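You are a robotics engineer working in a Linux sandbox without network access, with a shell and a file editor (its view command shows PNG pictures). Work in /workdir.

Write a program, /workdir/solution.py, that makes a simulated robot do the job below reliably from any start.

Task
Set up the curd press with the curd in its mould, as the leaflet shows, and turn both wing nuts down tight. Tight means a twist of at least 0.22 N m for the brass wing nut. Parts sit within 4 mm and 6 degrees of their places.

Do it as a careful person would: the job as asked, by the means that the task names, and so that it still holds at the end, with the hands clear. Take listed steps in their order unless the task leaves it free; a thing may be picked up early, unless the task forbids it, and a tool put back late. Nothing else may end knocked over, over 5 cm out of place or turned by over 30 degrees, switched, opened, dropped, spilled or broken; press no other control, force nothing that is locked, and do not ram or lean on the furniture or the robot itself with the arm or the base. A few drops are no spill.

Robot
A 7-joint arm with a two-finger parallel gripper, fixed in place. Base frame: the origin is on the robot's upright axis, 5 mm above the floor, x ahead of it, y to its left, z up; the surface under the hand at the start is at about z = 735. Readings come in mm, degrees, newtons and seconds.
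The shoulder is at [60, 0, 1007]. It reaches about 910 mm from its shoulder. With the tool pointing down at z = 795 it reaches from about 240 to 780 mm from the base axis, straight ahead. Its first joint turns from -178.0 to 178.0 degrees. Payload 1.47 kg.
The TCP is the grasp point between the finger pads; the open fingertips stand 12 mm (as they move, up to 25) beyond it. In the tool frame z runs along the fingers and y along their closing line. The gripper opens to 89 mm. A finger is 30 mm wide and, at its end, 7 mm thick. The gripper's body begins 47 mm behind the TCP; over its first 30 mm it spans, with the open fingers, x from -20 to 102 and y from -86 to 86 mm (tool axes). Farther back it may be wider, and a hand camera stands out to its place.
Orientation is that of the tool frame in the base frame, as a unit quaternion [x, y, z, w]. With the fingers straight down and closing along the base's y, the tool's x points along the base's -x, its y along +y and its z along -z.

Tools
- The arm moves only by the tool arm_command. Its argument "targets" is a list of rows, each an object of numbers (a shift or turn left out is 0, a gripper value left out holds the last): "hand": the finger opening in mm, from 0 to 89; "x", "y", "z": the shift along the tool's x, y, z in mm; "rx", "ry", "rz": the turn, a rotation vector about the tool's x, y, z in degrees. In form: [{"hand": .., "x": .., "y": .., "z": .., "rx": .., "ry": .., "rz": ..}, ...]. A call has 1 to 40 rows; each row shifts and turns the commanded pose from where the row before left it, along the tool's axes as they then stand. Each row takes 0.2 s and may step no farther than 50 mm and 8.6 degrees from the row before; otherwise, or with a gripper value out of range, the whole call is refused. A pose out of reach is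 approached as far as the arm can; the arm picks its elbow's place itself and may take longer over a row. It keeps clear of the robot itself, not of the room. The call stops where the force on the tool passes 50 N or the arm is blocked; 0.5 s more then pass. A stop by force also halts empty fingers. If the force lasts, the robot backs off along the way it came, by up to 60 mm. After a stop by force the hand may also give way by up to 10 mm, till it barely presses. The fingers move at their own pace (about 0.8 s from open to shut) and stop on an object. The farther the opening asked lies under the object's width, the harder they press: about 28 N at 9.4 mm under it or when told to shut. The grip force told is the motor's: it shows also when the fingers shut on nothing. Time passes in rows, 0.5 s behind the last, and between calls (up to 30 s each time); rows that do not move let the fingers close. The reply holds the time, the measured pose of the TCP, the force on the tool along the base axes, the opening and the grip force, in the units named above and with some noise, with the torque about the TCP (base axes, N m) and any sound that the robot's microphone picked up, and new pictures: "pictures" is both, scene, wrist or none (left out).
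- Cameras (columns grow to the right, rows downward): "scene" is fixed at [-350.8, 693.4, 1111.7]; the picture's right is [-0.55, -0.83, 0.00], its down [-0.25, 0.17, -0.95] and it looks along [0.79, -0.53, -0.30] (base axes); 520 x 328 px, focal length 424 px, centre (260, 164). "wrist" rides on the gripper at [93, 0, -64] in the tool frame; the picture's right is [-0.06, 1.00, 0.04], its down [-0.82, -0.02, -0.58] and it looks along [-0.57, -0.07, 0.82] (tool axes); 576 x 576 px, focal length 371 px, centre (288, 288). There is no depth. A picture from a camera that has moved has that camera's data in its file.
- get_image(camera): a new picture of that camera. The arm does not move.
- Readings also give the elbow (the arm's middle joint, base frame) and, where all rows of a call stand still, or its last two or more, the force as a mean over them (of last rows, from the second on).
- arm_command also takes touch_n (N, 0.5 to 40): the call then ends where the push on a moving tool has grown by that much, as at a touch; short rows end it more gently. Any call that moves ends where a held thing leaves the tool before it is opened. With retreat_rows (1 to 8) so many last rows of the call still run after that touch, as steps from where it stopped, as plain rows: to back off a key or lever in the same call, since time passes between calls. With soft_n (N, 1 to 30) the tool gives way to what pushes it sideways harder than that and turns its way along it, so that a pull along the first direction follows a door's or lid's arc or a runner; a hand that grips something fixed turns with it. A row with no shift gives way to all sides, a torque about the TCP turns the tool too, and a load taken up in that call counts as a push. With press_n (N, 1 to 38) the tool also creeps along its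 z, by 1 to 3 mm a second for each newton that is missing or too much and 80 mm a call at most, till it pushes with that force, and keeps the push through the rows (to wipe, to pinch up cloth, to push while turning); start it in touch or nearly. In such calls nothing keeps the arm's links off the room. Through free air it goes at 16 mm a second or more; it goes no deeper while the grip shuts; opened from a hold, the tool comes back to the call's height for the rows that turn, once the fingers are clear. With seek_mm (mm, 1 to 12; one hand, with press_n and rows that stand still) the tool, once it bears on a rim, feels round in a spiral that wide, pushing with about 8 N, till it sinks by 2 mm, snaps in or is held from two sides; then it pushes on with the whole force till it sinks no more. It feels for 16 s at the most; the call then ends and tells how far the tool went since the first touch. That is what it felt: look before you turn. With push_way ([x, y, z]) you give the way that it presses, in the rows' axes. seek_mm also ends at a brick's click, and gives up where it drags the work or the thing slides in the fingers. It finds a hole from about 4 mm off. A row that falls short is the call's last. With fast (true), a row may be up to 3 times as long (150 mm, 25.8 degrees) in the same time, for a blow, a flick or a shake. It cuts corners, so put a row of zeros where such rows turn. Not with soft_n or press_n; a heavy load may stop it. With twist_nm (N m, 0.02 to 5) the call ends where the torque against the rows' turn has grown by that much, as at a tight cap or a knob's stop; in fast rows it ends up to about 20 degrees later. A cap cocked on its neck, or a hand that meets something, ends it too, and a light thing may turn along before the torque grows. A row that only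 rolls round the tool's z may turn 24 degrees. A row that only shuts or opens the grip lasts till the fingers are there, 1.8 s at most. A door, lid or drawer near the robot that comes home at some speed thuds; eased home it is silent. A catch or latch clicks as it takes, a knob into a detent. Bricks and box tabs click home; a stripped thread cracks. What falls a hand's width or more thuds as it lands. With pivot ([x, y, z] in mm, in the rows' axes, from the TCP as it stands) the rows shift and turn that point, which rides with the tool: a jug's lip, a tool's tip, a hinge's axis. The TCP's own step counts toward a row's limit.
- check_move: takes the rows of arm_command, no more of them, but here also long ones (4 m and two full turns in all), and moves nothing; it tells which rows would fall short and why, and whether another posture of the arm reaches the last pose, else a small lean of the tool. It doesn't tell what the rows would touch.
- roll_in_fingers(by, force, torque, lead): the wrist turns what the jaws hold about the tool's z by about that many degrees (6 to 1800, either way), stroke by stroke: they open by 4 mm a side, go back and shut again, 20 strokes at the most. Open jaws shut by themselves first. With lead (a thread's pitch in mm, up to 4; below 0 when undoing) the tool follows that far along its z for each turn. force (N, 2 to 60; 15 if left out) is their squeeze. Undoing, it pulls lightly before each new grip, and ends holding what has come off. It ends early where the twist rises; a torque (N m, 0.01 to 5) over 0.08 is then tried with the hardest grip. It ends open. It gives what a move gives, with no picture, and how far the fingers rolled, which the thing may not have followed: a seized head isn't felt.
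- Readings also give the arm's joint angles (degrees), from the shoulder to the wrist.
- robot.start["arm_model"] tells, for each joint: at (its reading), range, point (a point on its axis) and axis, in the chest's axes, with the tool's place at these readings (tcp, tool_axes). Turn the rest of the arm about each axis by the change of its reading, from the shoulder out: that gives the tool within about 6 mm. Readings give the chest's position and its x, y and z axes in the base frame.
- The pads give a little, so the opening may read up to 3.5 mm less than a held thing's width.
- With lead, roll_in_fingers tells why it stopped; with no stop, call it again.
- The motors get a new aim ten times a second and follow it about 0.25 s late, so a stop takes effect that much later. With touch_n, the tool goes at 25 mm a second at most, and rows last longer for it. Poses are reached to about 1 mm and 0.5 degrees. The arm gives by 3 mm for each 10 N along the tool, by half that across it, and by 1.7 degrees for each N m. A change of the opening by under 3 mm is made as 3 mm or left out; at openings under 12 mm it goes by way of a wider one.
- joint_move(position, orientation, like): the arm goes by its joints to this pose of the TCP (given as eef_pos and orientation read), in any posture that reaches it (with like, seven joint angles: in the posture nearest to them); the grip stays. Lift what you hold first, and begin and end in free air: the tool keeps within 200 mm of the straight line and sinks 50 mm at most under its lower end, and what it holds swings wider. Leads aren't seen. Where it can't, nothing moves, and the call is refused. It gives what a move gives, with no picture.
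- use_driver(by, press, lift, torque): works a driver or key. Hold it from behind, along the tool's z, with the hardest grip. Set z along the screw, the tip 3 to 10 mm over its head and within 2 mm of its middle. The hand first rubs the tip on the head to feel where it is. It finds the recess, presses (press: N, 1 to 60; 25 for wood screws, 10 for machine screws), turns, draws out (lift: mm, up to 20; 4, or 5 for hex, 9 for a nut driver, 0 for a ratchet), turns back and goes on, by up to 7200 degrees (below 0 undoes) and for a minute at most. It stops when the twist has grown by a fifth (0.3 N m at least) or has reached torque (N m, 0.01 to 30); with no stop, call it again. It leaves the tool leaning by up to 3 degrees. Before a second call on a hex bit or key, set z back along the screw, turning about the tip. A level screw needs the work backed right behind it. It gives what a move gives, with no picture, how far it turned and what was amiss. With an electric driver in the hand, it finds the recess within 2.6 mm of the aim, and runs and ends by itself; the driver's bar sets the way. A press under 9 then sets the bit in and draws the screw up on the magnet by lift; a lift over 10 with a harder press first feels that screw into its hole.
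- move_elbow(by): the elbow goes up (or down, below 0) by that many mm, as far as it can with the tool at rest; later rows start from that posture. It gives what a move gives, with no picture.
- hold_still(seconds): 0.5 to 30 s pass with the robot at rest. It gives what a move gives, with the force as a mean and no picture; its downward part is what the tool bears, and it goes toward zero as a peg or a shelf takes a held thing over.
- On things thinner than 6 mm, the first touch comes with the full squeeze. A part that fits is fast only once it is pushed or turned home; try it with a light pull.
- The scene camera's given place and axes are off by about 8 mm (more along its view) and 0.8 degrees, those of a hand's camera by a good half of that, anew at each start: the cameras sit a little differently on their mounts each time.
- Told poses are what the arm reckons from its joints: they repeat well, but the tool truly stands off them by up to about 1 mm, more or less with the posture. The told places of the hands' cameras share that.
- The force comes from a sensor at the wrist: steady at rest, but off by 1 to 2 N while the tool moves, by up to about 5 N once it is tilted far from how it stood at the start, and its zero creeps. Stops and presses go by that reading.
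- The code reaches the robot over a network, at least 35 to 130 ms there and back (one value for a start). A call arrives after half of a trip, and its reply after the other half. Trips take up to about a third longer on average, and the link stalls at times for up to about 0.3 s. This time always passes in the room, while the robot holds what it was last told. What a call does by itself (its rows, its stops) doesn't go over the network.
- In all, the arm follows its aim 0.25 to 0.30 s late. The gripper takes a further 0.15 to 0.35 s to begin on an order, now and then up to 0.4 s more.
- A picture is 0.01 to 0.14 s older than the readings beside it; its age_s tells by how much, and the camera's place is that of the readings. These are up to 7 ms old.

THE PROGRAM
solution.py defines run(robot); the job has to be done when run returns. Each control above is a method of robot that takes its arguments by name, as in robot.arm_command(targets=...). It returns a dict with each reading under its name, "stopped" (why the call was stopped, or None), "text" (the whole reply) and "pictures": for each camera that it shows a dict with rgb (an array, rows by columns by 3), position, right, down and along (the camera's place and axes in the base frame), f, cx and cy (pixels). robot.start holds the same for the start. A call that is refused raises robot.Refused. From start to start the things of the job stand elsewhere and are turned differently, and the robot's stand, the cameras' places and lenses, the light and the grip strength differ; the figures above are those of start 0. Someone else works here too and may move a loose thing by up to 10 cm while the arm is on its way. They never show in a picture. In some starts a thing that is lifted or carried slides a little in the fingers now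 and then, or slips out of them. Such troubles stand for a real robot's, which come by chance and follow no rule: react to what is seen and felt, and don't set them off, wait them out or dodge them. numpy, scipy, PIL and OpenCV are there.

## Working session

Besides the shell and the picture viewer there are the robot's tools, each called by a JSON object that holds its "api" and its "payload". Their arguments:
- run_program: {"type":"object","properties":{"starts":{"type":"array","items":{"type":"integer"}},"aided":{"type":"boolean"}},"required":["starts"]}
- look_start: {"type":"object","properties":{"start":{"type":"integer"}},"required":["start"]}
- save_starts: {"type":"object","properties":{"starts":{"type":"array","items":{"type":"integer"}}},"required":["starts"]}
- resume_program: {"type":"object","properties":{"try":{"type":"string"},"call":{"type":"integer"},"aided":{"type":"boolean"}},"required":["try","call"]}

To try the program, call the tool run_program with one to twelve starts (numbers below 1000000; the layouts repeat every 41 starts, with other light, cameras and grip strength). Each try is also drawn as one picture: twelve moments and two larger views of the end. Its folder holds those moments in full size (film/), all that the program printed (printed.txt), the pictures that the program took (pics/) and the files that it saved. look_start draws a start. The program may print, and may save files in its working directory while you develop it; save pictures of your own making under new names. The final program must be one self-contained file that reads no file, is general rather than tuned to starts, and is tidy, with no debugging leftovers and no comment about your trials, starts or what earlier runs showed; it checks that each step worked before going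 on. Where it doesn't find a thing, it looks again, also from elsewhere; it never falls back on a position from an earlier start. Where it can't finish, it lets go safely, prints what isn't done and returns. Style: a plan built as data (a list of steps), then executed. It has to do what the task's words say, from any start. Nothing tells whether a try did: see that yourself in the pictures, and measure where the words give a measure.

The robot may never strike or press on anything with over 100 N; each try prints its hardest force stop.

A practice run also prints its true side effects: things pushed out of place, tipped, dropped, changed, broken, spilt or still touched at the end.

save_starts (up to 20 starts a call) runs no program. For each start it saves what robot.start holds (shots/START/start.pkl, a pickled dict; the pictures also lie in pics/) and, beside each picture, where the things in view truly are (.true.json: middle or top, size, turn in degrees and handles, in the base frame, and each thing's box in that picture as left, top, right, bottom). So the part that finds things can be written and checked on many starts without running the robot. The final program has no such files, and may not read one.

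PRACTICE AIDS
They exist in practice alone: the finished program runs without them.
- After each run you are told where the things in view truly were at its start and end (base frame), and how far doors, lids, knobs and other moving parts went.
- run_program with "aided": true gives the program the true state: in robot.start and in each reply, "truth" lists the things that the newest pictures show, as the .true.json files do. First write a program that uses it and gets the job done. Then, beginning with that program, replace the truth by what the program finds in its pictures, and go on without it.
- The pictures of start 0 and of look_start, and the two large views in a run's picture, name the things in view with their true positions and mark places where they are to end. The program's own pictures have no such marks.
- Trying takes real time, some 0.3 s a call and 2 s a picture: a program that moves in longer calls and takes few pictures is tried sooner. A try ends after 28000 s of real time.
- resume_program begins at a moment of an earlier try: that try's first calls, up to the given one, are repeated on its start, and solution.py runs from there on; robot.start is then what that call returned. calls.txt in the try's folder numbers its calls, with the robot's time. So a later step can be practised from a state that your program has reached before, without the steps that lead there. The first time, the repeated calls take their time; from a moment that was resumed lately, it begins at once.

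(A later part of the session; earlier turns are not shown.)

```bash
cd /workdir && ls && wc -l src/*.py && cat tools/build.sh && tools/build.sh dev && ls runs 2>/dev/null | tail
```

```text
bak
dev
log.txt
notes.pkl
pics
runs
shots
solution.py
src
start0
tools
  109 src/1_geometry.py
   83 src/2_kit.py
  319 src/3_vision.py
  258 src/4_scene.py
  130 src/5_arm.py
  212 src/6_planning.py
  233 src/7_handling.py
  367 src/8_job.py
 1711 total
#!/bin/bash
cd /workdir; python3 - "$@" <<'P'
import glob,sys
s='\n\n'.join(open(f).read() for f in sorted(glob.glob('src/*.py')))
open('dev/main.py','w').write(s)
for a in sys.argv[1:]:
    if a!='dev': s+='\n\n'+open(a).read()
if len(sys.argv)>1: s+=open('dev/hook.py').read()
open('solution.py','w').write(s)
P
018_start24
018_start26
018_start5
018_start8
019_start26
019_start5
019_start8
020_start26
021_start5
022_start5
```

```bash
cd /workdir && cat src/8_job.py
```

```text
# ---------------------------------------------------------------- the job

TIGHT = 0.45  # N m, with a margin over what the task asks
BEARING = 0.12  # N m; a nut that runs free takes less
FREE_RUN = 1400  # so far a nut turns for certain before it meets its spacer
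SLIDE = 15.0  # so far a part may have slid down in the fingers
WIDE_SEARCH = (32, 32, 24, 24, 16, 16, 8, 4)
ATTEMPTS = 8


@dataclass(frozen=True)
class Seat:
    """Where a part goes, in the base's frame and at nominal size."""
    shape: Shape
    height: float
    entry: float  # how far over its seat it meets what guides it
    x: float = 0.0
    guide: Shape = BASE  # the part that centres it
    play: float = 0.8  # how far it may be aimed off that part's middle
    tolerance: float = 3.0  # how far off it may be seen to sit


@dataclass
class Thread:
    """How the hand turns a nut: in strokes of half a turn, all from the same heading."""
    start: np.ndarray  # the tool at the start of a stroke, in the base's frame
    rolled: float = 0.0  # how far this stroke has got
    turned: float = 0.0  # in all
    bears: bool = False  # the nut was last felt to bear on its spacer


class Job(Handler):
    """The steps of the plan. Each one raises Trouble unless it is seen or felt to have worked."""

    def __init__(self, robot):
        super().__init__(robot)
        self.attempt = 0  # how often the present step has failed
        self.threads = {}  # by seat

    # finding the work

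    def survey(self):
        arm, scene = self.arm, self.scene
        scene.base, scene.loose = None, []
        self.rise(max(0, scene.level + 350 - arm.tool[2, 3]))
        views = self.sweep(self.attempt)
        scene.learn_tint(views)
        scene.find_table(views)
        scene.base = self.spot_base(views)
        near = self.circle_base()
        points = calibrate(scene.camera, views + near)
        scene.refine(scene.base, views + near, [20, 20, 20, 0, 0, 10, 10], reaches=WIDE_SEARCH)
        scene.refine(scene.base, near, [5, 5, 5, 0, 0, 2, 2])
        note(self, f"base {scene.match(scene.base, near)}", scene.base)
        if scene.match(scene.base, near) < 0.5:
            raise Trouble("the press base is not to be seen")
        scene.table[2, 3] = scene.base.foot
        scene.find_table(views)
        scene.find_furniture(views + near, points)
        scene.take_stock(views + near)
        scene.find_bare_places(views + near)
        self.feel_table()

    def spot_base(self, views):
        bases = self.scene.candidates(BASE, 0, views, [view.clear for view in views])
        if not bases:
            raise Trouble("the press base is not to be seen")
        return bases[0]

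    def circle_base(self):
        """Pictures of the base from all round, with the wrist alone turning."""
        middle = origin(self.scene.base.pose)
        over = self.space().over(shift(*middle) @ hand_pose(self.linkage.bearing(middle)), 300)
        if over is None:
            raise Trouble("the press base is out of reach")
        return [self.look_from(over @ turn(z=-roll)) for roll in range(-150, 151, 60)]

    def feel_table(self):
        self.arm.fingers(20)
        space = self.space()
        poses = [shift(*place + tip_reach(20) * UP) @ hand_pose(heading)
                 for place in free_places(self.linkage, self.scene, 20)[self.attempt % 3:][:1]
                 for heading in range(0, 360, 30)]
        if not poses:
            raise Trouble("no bare place is to be seen on the table")
        pose = max(poses, key=lambda pose: space.descent(pose, HOVER)[0])
        self.travel(raised(pose, HOVER))
        left = 8 + self.lower(raised(pose, 8))
        if left < 10:
            left = self.lower(pose, 8, 0.5, force=2.5)
        note(self, f"table felt {left:.2f} level {self.scene.level:.2f} loose {len(self.scene.loose)}")
        self.rise(HOVER)
        if abs(left) > 4:
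            raise Trouble("the table isn't felt where it was seen")
        self.scene.table[2, 3] += left

    def check_press(self, view):
        load = [apply(view.tool, solid) for solid in self.held.solids] if self.held else []
        if self.scene.has_moved(self.scene.base, view, 8, load):
            raise Trouble("the press isn't where it was")

    def relocate_press(self):
        """Measure the press anew; look for it all over if it has gone from its place."""
        scene, base = self.scene, self.scene.base
        self.arm.fingers(89)
        for lost in (False, True):
            if lost:
                scene.move_press(self.spot_base(self.sweep(self.attempt)).pose)
            views, pose = self.circle_base(), base.pose
            for reaches in (WIDE_SEARCH, (4, 2, 2)):
                pose, _ = fit(BASE, pose, base.scale, views, scene.masks(views, base),
                              [20, 20, 0, 0, 0, 10, 0], reaches=reaches)
            if (agreement(BASE, pose, base.scale, views, scene.masks(views, base)) or 0) > 0.45:
                scene.move_press(pose)
                note(self, "base", scene.base)
                return
        raise Trouble("the press base is not to be seen")

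    # putting the press together

    def seat_pose(self, seat, play=np.inf):
        """The pose of a seat, or the nearest to it within some play of the part that guides."""
        pose = self.scene.base.pose @ shift(*np.array([seat.x, 0, seat.height]) * self.scene.scale)
        for thing in self.scene.fitted:
            if thing.shape is seat.guide:
                off = pose[:2, 3] - thing.pose[:2, 3]
                pose[:2, 3] = thing.pose[:2, 3] + unit(off) * min(norm(off), play)
        return pose

    def mount(self, seat):
        """Put a part on its seat. If it left the fingers over there, see first how it fell."""
        shape, pose = seat.shape, self.seat_pose(seat, seat.play)
        if shape in self.last_seen and norm((self.last_seen[shape] - origin(pose))[:2]) < 20:
            self.last_seen.pop(shape)
            thing = Thing(shape, pose, self.scene.scale)
        else:
            thing = self.deliver(seat)
        if shape is NUT:
            self.feel_for_nut(seat)
        else:
            self.inspect(seat, thing)
        self.scene.fitted.append(thing)

    def deliver(self, seat):
        arm, scene, shape = self.arm, self.scene, seat.shape
        self.fetch(shape)
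        height, room = (ROD_TOP - seat.height) * scene.scale + 25, self.grasp.grip.room * 0.7
        pose = best_delivery(self.linkage, scene, self.held, self.seat_pose(seat, seat.play),
                             height, arm.gap + room, 180 * (shape is NUT))
        thing = Thing(shape, pose @ self.held.pose, scene.scale)
        if shape is NUT:
            self.threads[seat] = Thread(inverse(scene.base.pose) @ pose)
        view = self.look_from(raised(pose, height))
        note(self, "over seat")
        self.check_press(view)
        self.bring_home(seat, pose)
        if shape is NUT:  # the rod is where it was felt
            self.threads[seat].start[:2, 3] = (inverse(scene.base.pose) @ arm.tool)[:2, 3]
        self.let_go(room)
        self.rise(max(height, 50))
        return thing

    def bring_home(self, seat, pose):
        """Lower the held part into what guides it, feeling for the way in where it catches."""
        arm, shape, entry = self.arm, seat.shape, seat.entry * self.scene.scale
        gate = raised(pose, entry + SLIDE)
        if self.lower(gate) > 3:
            raise Trouble(f"the {shape.name} met something on its way down")
        arm.settle(gate)
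        note(self, "gate")
        if shape is CURD:  # the fingers don't fit into the mould: it slides the rest of the way
            pose = raised(pose, entry + 3 - self.held.pose[2, 3] + tip_reach(arm.gap))
        left = self.lower(pose, 0 if shape in (CURD, SPACER) else 6, 1.5, 3)
        if left > 7 and shape is not CURD:
            note(self, f"caught {left:.1f}")
            arm.command([STILL] * 5, press_n=5, seek_mm=3)
            self.check_hold()
            left = arm.tool[2, 3] - pose[2, 3]
        note(self, f"left {left:.1f}")
        lowest = -10 if shape is SPACER else -4  # a spacer may tip the bar
        if not lowest < left < (8 if shape is NUT else SLIDE):
            raise Trouble(f"the {shape.name} didn't come to rest on its seat")

    def inspect(self, seat, thing):
        """See from two sides that a part is on its seat. If it is off, it is to be taken again."""
        scene, shape = self.scene, thing.shape
        self.arm.fingers(89)
        scene.loose.append(thing)
        views = []
        for _ in range(2):
            views += map(self.look_from, self.opposite(thing.middle, self.arm.tool))
        scene.refine(thing, views, [3, 3, 1, 0, 0, 10 * bool(shape.period), 0])
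        off = norm((origin(thing.pose) - origin(self.seat_pose(seat))) * (1, 1, 0.5))
        note(self, f"fitted off {off:.1f} match {scene.match(thing, views)} {scene.presence(thing, views)}", thing)
        if shape is CURD:  # the mould hides its outline
            seen = scene.presence(thing, views) > 0.2
        else:
            seen = scene.match(thing, views) > 0.32
        if seen and off > seat.tolerance + 0.4 * self.attempt:
            raise Trouble(f"the {shape.name} sits off its seat")
        scene.loose.remove(thing)
        if not seen:
            raise Trouble(f"the {shape.name} isn't seen on its seat")

    def feel_for_nut(self, seat):
        if seat not in self.threads:
            raise Trouble("the wing nut isn't on its rod")
        self.take_nut(self.threads[seat])
        self.leave_nut(self.threads[seat])

    # turning the nuts

    def stroke_pose(self, thread, more=0.0):
        """The tool on the nut's hub, when it has turned by so much more."""
        sunk = min(thread.turned + more, 8.5 * 360) / 360 * THREAD_PITCH * self.scene.scale
        return self.scene.base.pose @ thread.start @ shift(z=sunk) @ turn(z=thread.rolled + more)

    def open_past_wings(self):
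        self.arm.fingers(WING_TIPS.width * self.scene.scale + 12)

    def shut_on_hub(self, thread):
        """Grip the nut. If it has turned by itself and its wings lie across, turn after it."""
        arm, hub = self.arm, HUB.width * self.scene.scale
        for _ in range(3):
            arm.settle(self.stroke_pose(thread))
            arm.fingers(0)
            if hub - 3.5 < arm.gap < hub + 8:
                return
            across = arm.gap > hub
            self.open_past_wings()
            if not across:
                break
            note(self, "wings across")
            thread.rolled = (thread.rolled - 60) % 180
        raise Trouble("the fingers didn't shut on the wing nut's hub")

    def take_nut(self, thread):
        self.open_past_wings()
        self.travel(raised(self.stroke_pose(thread), 50))
        if self.lower(self.stroke_pose(thread)) > 3:
            raise Trouble("the fingers didn't get round the wing nut")
        self.shut_on_hub(thread)

    def ease_off(self, thread):
        """Open the fingers. If they bore on the wings, the next grip is taken short of them."""
        thread.rolled -= 8 * (self.arm.twist > 0.2)
        self.open_past_wings()

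    def leave_nut(self, thread):
        self.ease_off(thread)
        self.rise(50)

    def turn_nut(self, thread, angle, step, **options):
        rolled = self.arm.roll(angle, origin(self.stroke_pose(thread, angle)), step, **options)
        thread.rolled, thread.turned = thread.rolled + rolled, thread.turned + rolled

    def stroke(self, thread, angle, step, twist):
        """Turn on by an angle at most, with a new grip if due. True if the twist was reached."""
        arm = self.arm
        if thread.rolled > 175:
            self.ease_off(thread)
            thread.rolled -= 180
            arm.roll(-180, origin(self.stroke_pose(thread)), 20)
            self.shut_on_hub(thread)
        self.turn_nut(thread, min(angle, 180 - thread.rolled, 36 * step), step,
                      twist_nm=float(np.clip(twist - arm.twist, 0.1, twist)))
        return "torque" in (arm.stopped or "")

    def withstands(self, thread, twist):
        """Whether the nut, urged on by single degrees, bears this twist with the arm at rest."""
        for _ in range(8):
            self.turn_nut(thread, 0.8, 1)
            if self.arm.twist > twist:
                return True
        return False

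    def turn_down(self, thread, goal):
        """Turn a nut till it has made the goal in all, very slowly wherever it bears.

        True if it got tight before that.
        """
        arm, tight = self.arm, TIGHT - 0.02 * self.attempt
        self.take_nut(thread)
        firm = False
        for _ in range(80):
            left, free = goal - thread.turned, thread.turned < FREE_RUN
            if firm or left < 5:
                note(self, f"{'tight' if firm else 'run'} {thread.turned:.0f} {arm.twist}")
                self.leave_nut(thread)
                return firm
            if thread.bears:
                reached = self.stroke(thread, left, 0.5, tight)
                firm = reached and self.withstands(thread, tight - 0.03)
            else:
                reached = self.stroke(thread, left, 15 if free else 3, BEARING) and not free
            thread.bears = reached or arm.twist > BEARING
            if arm.twist > 2 * BEARING and not firm:  # the press itself may be what turns
                self.check_press(arm.look())
        raise Trouble("the wing nut doesn't run down its thread")

    def run_down(self, seat, turns):
        """Spin a nut most of the way down. On its own it would only tip the bar."""
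        thread = self.threads[seat]
        if self.turn_down(thread, 360 * turns) and thread.turned < FREE_RUN:
            raise Trouble("the wing nut jams on its thread")

    def tighten(self):
        """Give the nuts a turn each by turns, till both are tight and the first one still is."""
        firm = []
        for thread in list(self.threads.values()) * 10:
            firm.append(self.turn_down(thread, thread.turned + 360))
            if firm[-3:] == [True] * 3:
                return
        raise Trouble("a wing nut turns without getting tight")

    def withdraw(self):
        self.arm.fingers(89)
        self.come_clear()

    def recover(self):
        self.come_clear()
        if self.scene.places is not None:
            self.relocate_press()


FIRST_NUT, SECOND_NUT = (Seat(NUT, THREAD_START, 11, x) for x in (-ROD_X, ROD_X))
PLAN = [
    ("look the table over", Job.survey),
    ("put the drip dish in the ring", Job.mount, Seat(DISH, 40, 6, tolerance=2.5)),
    ("stand the mould in the dish", Job.mount, Seat(MOULD, 44, 6, 0, DISH, play=2, tolerance=2)),
    ("put the curd in the mould", Job.mount, Seat(CURD, 48, 62, guide=MOULD, tolerance=15)),
    ("lay the follower on the curd", Job.mount, Seat(FOLLOWER, 90, 20, guide=MOULD)),
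    ("set the pusher block over the knob", Job.mount, Seat(BLOCK, 102, 26, guide=FOLLOWER)),
    ("slide the bar over the rods", Job.mount, Seat(BAR, 148, 55)),
    ("put on the first spacer", Job.mount, Seat(SPACER, 166.5, 36.5, -ROD_X, tolerance=6)),
    ("put on the second spacer", Job.mount, Seat(SPACER, 166.5, 36.5, ROD_X, tolerance=6)),
    ("put on the first wing nut", Job.mount, FIRST_NUT),
    ("run the first wing nut down", Job.run_down, FIRST_NUT, 5.0),
    ("put on the second wing nut", Job.mount, SECOND_NUT),
    ("run the second wing nut down", Job.run_down, SECOND_NUT, 5.5),
    ("tighten both wing nuts evenly", Job.tighten),
    ("take the hand away", Job.withdraw),
]


def carry_out(job, failures, text, action, *arguments):
    """Do one step of the plan, trying again where it fails. True if it got done."""
    print("==", text)
    for job.attempt in range(ATTEMPTS):
        try:
            if job.attempt:
                job.recover()
            action(job, *arguments)
            return True
        except failures as failure:
            print(f"{text}: {failure}")
    return False


def run(robot):
    job, failures = Job(robot), (Trouble, robot.Refused)
    for number, step in enumerate(PLAN):
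        if not carry_out(job, failures, *step):
            carry_out(job, failures, "let go", Job.withdraw)
            print("Not done:", "; ".join(text for text, *_ in PLAN[number:-1]))
            return
    print("The press is set up and both wing nuts are tight.")
```

```bash
cd /workdir && cat src/7_handling.py src/5_arm.py; cat dev/hook.py; cat tools/s.sh tools/c.sh
```

```text
# ---------------------------------------------------------------- handling

TOUCH = 4.0  # N


class Handler:
    """Looks for things, picks them up and sets them down."""

    def __init__(self, robot):
        camera = Camera()
        self.arm, self.linkage, self.scene = Arm(robot, camera), Linkage(robot.start), Scene(camera)
        self.held = None  # the thing in the fingers, with its pose in the tool frame
        self.grasp = self.attitude = self.hold = None  # how it was taken, how it lay, the gap
        self.last_seen = {}  # for each shape, where one went missing

    def space(self):
        return Space(self.linkage, self.scene, self.arm.gap, self.held.solids if self.held else ())

    # moving

    def travel(self, goal):
        """Go to a pose in free air, clear of all that is known."""
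        for stop in self.space().route(self.arm.tool, self.arm.joints, goal):
            start, end = self.arm.joints, self.linkage.posture(stop)
            pitch = (end - start)[1::2].sum()  # long swings are made in parts
            parts = 1 + int(max(abs(pitch) / 45, abs(end - start)[0] / 70))
            for joints in np.linspace(start, end, parts + 1)[1:]:
                pose = stop if np.allclose(joints, end) else self.linkage.forward(joints)[0]
                self.insist(lambda: self.swing(pose, joints))

    def swing(self, pose, joints):
        """Go to a posture by the joints or, where that is refused, by rows along the same way."""
        try:
            return self.arm.swing(pose, joints)
        except self.arm.robot.Refused:
            way = [self.linkage.forward(between)[0]
                   for between in np.linspace(self.arm.joints, joints, 5)[1:-1]]
            return all(map(self.arm.move, way + [pose]))

    def insist(self, motion):
        """Make a motion through free air, going on after a stop for which there is no cause."""
        for _ in range(4):
            done = motion()
            self.check_hold()
            if done:
                return
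            if norm(self.arm.force) > 15:
                break
        raise Trouble(f"the arm was stopped: {self.arm.stopped}")

    def rise(self, height):
        goal = raised(self.arm.tool, height)
        self.insist(lambda: self.arm.move(goal, 15))

    def lower(self, pose, beyond=0.0, step=3.0, force=TOUCH):
        """Go down to a pose, or beyond, till something is touched. Gives the height still left."""
        self.arm.move(raised(pose, -beyond), step, touch_n=force)
        self.check_hold()
        return self.arm.tool[2, 3] - pose[2, 3]

    # looking

    def look_from(self, pose):
        self.travel(pose)
        return self.arm.look()

    def viewpoints(self, point, distance):
        """Poses within reach, from different sides, at which the camera faces a point."""
        space, bearing, poses = self.space(), self.linkage.bearing(point), []
        for roll in (0, 120, -120, 60, -60):
            for farther, lean in itertools.product((0, 70, 140, 210), (0, 20 if not roll else -15)):
                turned = hand_pose(bearing + roll, lean)
                aim = apply(turned @ self.arm.mount, np.array([0, -0.15, 1]) * (distance + farther))
                joints = self.linkage.posture(shift(*point - aim) @ turned)
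                if joints is not None and space.clearance(joints) > 25:
                    poses.append(shift(*point - aim) @ turned)
                    break
        return poses

    def opposite(self, point, pose):
        """A list with the viewpoint, if any, that faces a point most unlike the given pose."""
        sight = (pose @ self.arm.mount)[:3, 2]
        return sorted(self.viewpoints(point, 220),
                      key=lambda other: (other @ self.arm.mount)[:3, 2] @ sight)[:1]

    def sweep(self, variant):
        """Pictures from high up of everything within reach, each variant from other places."""
        offset, distance = ((0, 450), (8, 490), (-6, 560))[variant % 3]
        bearings = np.linspace(-42, 96, 7) + offset
        if self.linkage.bearing(origin(self.arm.tool)) > bearings.mean():
            bearings = bearings[::-1]
        middle = np.r_[self.linkage.points[0, :2], self.scene.level + 385]
        return [self.look_from(shift(*middle + distance * direction(bearing))
                               @ hand_pose(bearing, 40)) for bearing in bearings]

    def search(self, shape):
        """Look for a missing part: near where it was, then everywhere, then from elsewhere."""
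        scene = self.scene
        near = np.r_[self.last_seen.get(shape, scene.base.middle)[:2], scene.level]
        self.arm.fingers(89)
        for look in (lambda: [self.look_from(pose) for pose in self.viewpoints(near, 350)[:3]],
                     lambda: self.sweep(1), lambda: self.sweep(2)):
            scene.take_stock(look())
            if any(thing.shape is shape for thing in scene.loose):
                return
        raise Trouble(f"the {shape.name} is nowhere to be seen")

    # picking up

    def choose(self, shape):
        """The loose part of this shape that is best to take, and its grasp."""
        if sum(thing.shape is shape for thing in self.scene.things) < LOOSE_PARTS.count(shape):
            self.search(shape)
        things = [thing for thing in self.scene.loose if thing.shape is shape]
        options = [(thing, best_grasp(self.linkage, self.scene, thing)) for thing in things]
        options = [(thing, grasp) for thing, grasp in options if grasp]
        if not options:
            self.doubt(things[0], "the fingers have no way to it")
        return min(options, key=lambda option: option[1].cost)

    def doubt(self, thing, reason):
        """Forget a loose thing, so that it is looked for anew."""
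        note(self, "doubt", thing)
        self.scene.loose.remove(thing)
        self.scene.doubted.append(thing)
        self.last_seen[thing.shape] = thing.middle
        raise Trouble(f"the {thing.shape.name} wasn't taken: {reason}")

    def close_in(self, shape):
        """Come over a part and see it from two sides. Gives it, a grasp and its presence."""
        thing, grasp = self.choose(shape)
        self.arm.fingers(grasp.opening)
        hover = raised(grasp.pose, HOVER)
        views = [self.look_from(pose) for pose in self.opposite(thing.middle, hover) + [hover]]
        if not self.scene.track(thing, views):
            self.doubt(thing, "it isn't where it was")
        note(self, "tracked", thing)
        grasp = best_grasp(self.linkage, self.scene, thing)
        if not grasp:
            self.doubt(thing, "the fingers have no way to it")
        self.travel(raised(grasp.pose, HOVER))
        if abs(self.arm.gap - grasp.opening) > 3:
            self.arm.fingers(grasp.opening)
        return thing, grasp, self.scene.presence(thing, views[-1:])

    def shut_gently(self, width):
        """Shut on something soft in short steps, till the fingers just hold it."""
        for under in (-2, 2.5, 6.5):
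            self.arm.fingers(width - under)
        if self.arm.squeeze < 2:
            self.arm.fingers(width - 10)

    def pick(self, shape):
        arm = self.arm
        thing, grasp, presence = self.close_in(shape)
        left = self.lower(grasp.pose)
        if left < 5:
            arm.settle(raised(grasp.pose, left + 2 if arm.stopped else 0), pictures="wrist")
        if (left >= 5 or self.scene.presence(thing, [arm.view]) < 0.35 * presence
                or self.scene.has_moved(thing, arm.view, 5)):
            self.rise(HOVER - left)
            self.doubt(thing, "the fingers didn't get round it")
        width = grasp.grip.width * thing.scale
        if shape is CURD:
            self.shut_gently(width)
        else:
            arm.fingers(width - grasp.grip.slack - 12)
        if not -grasp.grip.slack - 3.5 < arm.gap - width < 3.5:
            arm.fingers(grasp.opening)
            self.rise(HOVER)
            self.doubt(thing, "the fingers didn't shut on its width")
        off = origin(inverse(arm.tool) @ grasp.pose) * (1, 0, 1)  # the fingers have centred it
        self.held = Thing(shape, shift(*off) @ inverse(grasp.pose) @ thing.pose, thing.scale)
        self.scene.loose.remove(thing)
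        thing.settle([0], 90 * round(tilt(thing.pose) / 90))
        self.grasp, self.attitude, self.hold = grasp, moved_to(thing.pose, 0), arm.gap
        note(self, "gripped")
        self.rise(HOVER)

    def check_hold(self):
        if self.held and (self.arm.gap < self.hold - 3 or self.arm.squeeze < 0.5):
            shape = self.held.shape
            self.last_seen[shape], self.held = apply(self.arm.tool, self.held.middle), None
            raise Trouble(f"the {shape.name} slipped out of the fingers")

    # setting down

    def let_go(self, room):
        self.held = None
        self.arm.fingers(self.arm.gap + room)

    def set_down(self):
        """Put the held thing on a free place, where it can be taken better."""
        arm, scene, held = self.arm, self.scene, self.held
        for _ in range(4):
            thing = best_rest(self.linkage, scene, held, self.attitude, self.grasp.opening)
            pose = thing.pose @ inverse(held.pose)
            self.travel(raised(pose, HOVER))
            note(self, "over rest")
            left = 8 + self.lower(raised(pose, 8))
            if left < 20:
                break
            scene.bareness = np.minimum(scene.bareness, norm(scene.places - thing.middle) - 60)
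            self.rise(HOVER + 20 - left)
        else:
            raise Trouble(f"there is no room to set the {held.shape.name} down")
        if left < 10:
            self.lower(pose, 8, 1, force=2.5)
        self.let_go(self.grasp.opening - arm.gap)
        scene.loose.append(thing)
        self.rise(HOVER)

    def fetch(self, shape):
        """Get a part squarely into the fingers, by way of free places where it lies awkwardly."""
        for _ in range(7):
            self.pick(shape)
            if self.grasp.square:
                return
            self.set_down()
        raise Trouble(f"the {shape.name} won't stand upright")

    def come_clear(self):
        """Lift the hand off the work, and set down whatever it holds."""
        arm, scene = self.arm, self.scene
        if not self.held and arm.squeeze > 0.5:
            arm.fingers(arm.gap + 15)
        self.rise(max(scene.level + ROD_TOP * scene.scale + 80 - arm.tool[2, 3], 0))
        if self.held:
            self.set_down()


def note(*args):
    pass
# ---------------------------------------------------------------- the arm

# The joint angles that plans may use: clear of the limits, the elbow up and never straight.
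JOINT_RANGES = np.array([(-120, 150), (-80, 105), (-1, 1), (34, 170), (-100, 100), (-85, 165),
                         (-165, 165)])
STILL = {"x": 0.0}  # a row that lets time pass


def hand_pose(heading, lean=0.0):
    """Fingers down, with the camera's side towards the heading and the tips leaning that way."""
    return turn(z=heading) @ turn(x=180) @ turn(y=lean)


class Linkage:
    """The arm's kinematics, from the model that the robot tells."""

    def __init__(self, start):
        model = start["arm_model"]
        chest, tool = shift(*start["chest position"]), shift(*model["tcp"])
        chest[:3, :3] = np.transpose(start["chest axes"])
        tool[:3, :3] = np.transpose(model["tool_axes"])
        self.angles, self.tool = np.array(model["at"]), chest @ turn_exactly(tool)
        self.points = apply(chest, model["point"])
        self.axes = unit(np.array(model["axis"]) @ chest[:3, :3].T)
        self.twists = np.zeros((7, 4, 4))
        self.twists[:, :3, :3] = np.cross(np.eye(3), self.axes[:, None])
        self.twists[:, :3, 3] = np.cross(self.points, self.axes)

    def bearing(self, point):
        return azimuth(point - self.points[0])

    def distance(self, point):
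        return norm((point - self.points[0])[..., :2])

    def forward(self, joints):
        """The tool's pose, and a point and the axis of each joint."""
        angles = np.radians(joints - self.angles)[:, None, None]
        steps = np.eye(4) + np.sin(angles) * self.twists
        steps += (1 - np.cos(angles)) * (self.twists @ self.twists)
        chain = np.array(list(itertools.accumulate(steps, np.matmul)))
        points = np.einsum("nij,nj->ni", chain[:, :3, :3], self.points) + chain[:, :3, 3]
        return chain[-1] @ self.tool, points, np.einsum("nij,nj->ni", chain[:, :3, :3], self.axes)

    def posture(self, pose):
        """The joint angles that reach a pose with the elbow up; None if there are none."""
        bearing = self.bearing(apply(pose, (0, 0, -250)))
        local = turn(z=-bearing) @ pose
        lean = np.degrees(np.arctan2(local[0, 2], -local[2, 2]))
        roll = azimuth((turn(y=lean) @ local)[:3, 0])
        joints, free = np.array([bearing, 15, 0, 105, 0, 60 - lean, -roll]), [0, 1, 3, 4, 5, 6]
        for _ in range(20):
            tool, points, axes = self.forward(joints)
            error = np.r_[origin(pose) - origin(tool), 5 * rotation_vector(pose @ inverse(tool))]
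            if norm(error) < 0.5:
                joints = wrap(joints)
                return joints if (joints == np.clip(joints, *JOINT_RANGES.T)).all() else None
            slopes = np.c_[np.radians(np.cross(axes, origin(tool) - points)), 5 * axes][free]
            step = np.linalg.solve(slopes @ slopes.T + 0.02 * np.eye(6), slopes @ error)
            joints[free] += step * min(1, 25 / abs(step).max())
        return None


class Arm:
    """The robot's controls, with its latest readings."""

    def __init__(self, robot, camera):
        self.robot, self.camera = robot, camera
        self.read(robot.start)
        self.mount = inverse(self.tool) @ self.view.told

    def read(self, reply):
        self.tool = shift(*reply["eef_pos"])
        self.tool[:3, :3] = Rotation.from_quat(reply["orientation"]).as_matrix()
        self.joints, self.gap = np.array(reply["joint angles"]), reply["finger_gap"]
        self.squeeze = reply["finger_force"]
        self.force = np.array(reply.get("mean force", reply["force"]))
        self.twist, self.stopped = reply["wrist_torque"][2], reply.get("stopped")
        picture = reply["pictures"].get("wrist")
        self.view = picture and View(self.camera, picture, self.tool, self.gap)

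    def command(self, rows, **options):
        """Run rows of arm_command. True if nothing stopped them."""
        self.read(self.robot.arm_command(targets=rows, **options))
        return not self.stopped

    def rows_to(self, pose, step):
        """Rows that lead straight to a pose."""
        change = inverse(self.tool) @ pose
        rotation = rotation_vector(change)
        count = int(np.clip(np.ceil(max(norm(origin(change)) / step, norm(rotation) / 8)), 1, 38))
        rows = []
        for k in range(count):
            way = apply(turn(*(-rotation * k / count)), origin(change) / count)
            values = np.r_[way, rotation / count].tolist()
            rows.append(dict(zip(("x", "y", "z", "rx", "ry", "rz"), values)))
        return rows

    def move(self, pose, step=25, **options):
        return self.command(self.rows_to(pose, step), **options)

    def settle(self, pose, **options):
        """Take up what the arm still stands off a pose."""
        return self.command(self.rows_to(pose, 5) + [STILL] * 2, **options)

    def roll(self, angle, point, step, **options):
        """Roll about the tool's z while going to a point. Gives how far it rolled."""
        start, count = self.tool, int(np.clip(round(abs(angle) / step), 1, 38))
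        way, rows = apply(inverse(start), point) / count, []
        for k in range(count):
            x, y, z = apply(turn(z=-angle * k / count), way).tolist()
            rows.append({"x": x, "y": y, "z": z, "rz": float(angle / count)})
        self.command(rows + [STILL] * 2, **options)
        return angle / 2 + wrap(azimuth((inverse(start) @ self.tool)[:3, 0]) - angle / 2)

    def swing(self, pose, joints):
        orientation = Rotation.from_matrix(pose[:3, :3]).as_quat()
        self.read(self.robot.joint_move(position=origin(pose).tolist(),
                                        orientation=orientation.tolist(), like=joints.tolist()))
        return not self.stopped

    def fingers(self, opening, **options):
        """Set the opening, and wait till the fingers have come to rest."""
        self.command([{"hand": float(np.clip(opening, 0, 89))}] + [STILL] * 3, **options)
        for _ in range(5):
            if self.stopped:
                self.command([STILL] * 8, **options)

    def look(self):
        self.command([STILL], pictures="wrist")
        return self.view


# ---- development hook (not part of the final program)
import pickle as _pk, time as _tm, traceback as _tb
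_log = open('log.txt', 'w')
def print(*a):
    _log.write(' '.join(str(x) for x in a) + '\n'); _log.flush()
class _Rec:
    def __init__(s, r):
        s._r = r; s.start = r.start; s.Refused = r.Refused; s._n = 0; s._f = open('rec.pkl', 'wb'); s._put('start', {}, r.start); s.truth = r.start.get('truth')
    def _put(s, name, kw, rep):
        d = dict(rep); d['pictures'] = {c: {k: (v if k != 'rgb' else int(v.astype(np.int64).sum())) for k, v in p.items()} for c, p in rep.get('pictures', {}).items()}
        _pk.dump((name, kw, d), s._f); s._f.flush()
    def __getattr__(s, name):
        f = getattr(s._r, name)
        def call(**kw):
            try: rep = f(**kw)
            except s.Refused as e:
                print(f'REFUSED {name}', np.array(kw.get('position', 0)), np.array(kw.get('like', 0)).round(), e); raise
            s._n += 1; s._put(name, kw, rep); s.truth = rep.get('truth')
            if 'eef_pos' in rep:
                o = {k: v for k, v in kw.items() if k not in ('targets', 'position', 'orientation', 'like')}
                x = {k: v for k, v in rep.items() if 'sound' in k or 'heard' in k or 'went' in k}
                print(f"  #{s._n} {name[0]} t{rep['time']}", rep['eef_pos'], 'F', rep.get('mean force', rep['force']), 'Tz', rep['wrist_torque'][2], 'gap', rep['finger_gap'], rep['finger_force'], [int(j) for j in rep['joint angles']], o or '', (rep['stopped'] or '').split(';')[0].replace('the force on the tool changed by as much as was asked', 'TOUCH'), x or '')
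            return rep
        return call
_TN={'press base':'curd press base','drip dish':'steel drip dish','mould':'white mould','curd':'round curd','follower':'blue follower disc','pusher block':'wooden pusher block','pressure bar':'pressure bar','spacer':'black spacer','wing nut':'brass wing nut'}
np.set_printoptions(precision=1,suppress=True,linewidth=200)
_notes=open('notes.pkl','wb')
def _err(r,th):
    ts=[t for t in (r.truth or []) if t['name']==_TN[th.shape.name]]
    if not ts: return ''
    t=min(ts,key=lambda t:norm(th.middle-t['centre'])); e=th.middle-t['centre']; e[2]=th.foot-t['foot_top_z'][0]
    return f"ERR {e} yaw {wrap(2*(azimuth(th.pose[:3,0])-t['yaw']))/2*bool(th.shape.period):.1f} truetilt {t['tilt']}"
def note(h,text,thing=None):
    r=h.arm.robot; o=''
    if thing: o=f"{thing.shape.name} {thing.middle} foot {thing.foot-h.scene.level:.1f} tilt {tilt(thing.pose):.0f} s {thing.scale:.3f} "+_err(r,thing)
    elif h.held:
        H=h.held; o='held '+_err(r,Thing(H.shape,h.arm.tool@H.pose,H.scale))
    print(f'N#{r._n}',text,o)
    f=lambda t:t and (t.shape.name,t.pose,t.scale); S=h.scene
    _pk.dump(dict(n=r._n,text=text,thing=f(thing),held=f(h.held),base=f(S.base),loose=[f(t) for t in S.loose],fitted=[f(t) for t in S.fitted],table=S.table,leaflet=S.leaflet,cam=(S.camera.correction,S.camera.table_tone)),_notes); _notes.flush()
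_run = run
def run(robot):
    try: _run(_Rec(robot))
    except Exception:
        print("CRASH", ' | '.join(l.strip() for l in _tb.format_exc().split('\n') if l.strip() and l.strip()[0] not in '~^' and not l.strip().startswith('File'))[-400:])
    print('cpu', _tm.process_time())
#!/bin/bash
# s.sh 016: troubles, nut events and outcome of every start of a run
for d in /workdir/runs/$1_start${2:-*}; do echo "## $(basename $d)"; awk '/^  #/{n=$1; next} /^==/||/^cpu/{next} /^N#/{ if ($2=="tight"||$2=="run") printf "%s %s %s %s; ", substr($1,2),$2,$3,$4; next} {print n, $0}' $d/log.txt | sed -E 's/(put on|put|the|wing) //g; s/The press is set up.*/DONE/' | cut -c1-230; done
#!/bin/bash
# c.sh RUNNO: very compact notes
for d in /workdir/runs/$1_*; do echo "## $(basename $d)"; /workdir/tools/n.sh $(basename $d) | grep -vE ' ends 0| round | base |table felt|^cpu| gate |over seat' | sed -E 's/ (pusher block|mould|spacer|curd|follower|wing nut|drip dish|pressure bar) \[[^]]*\] foot [-0-9.]+//; s/ s [0-9.]+//; s/grasp cost ([0-9]+).*/c\1/; s/N#//; s/tracked/T/; s/gripped held/G/; s/over rest held/R/; s/truetilt /tt/; s/ERR \[[-0-2 ]*\.[0-9]* [-0-2 ]*\.[0-9]* [-0-2 ]*\.[0-9]*\]//; s/tilt /t/; s/np.float[0-9]*//g; s/ +/ /g; s/ $//' | tr '\n' ';' | sed 's/==/\n/g'; echo; done
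```

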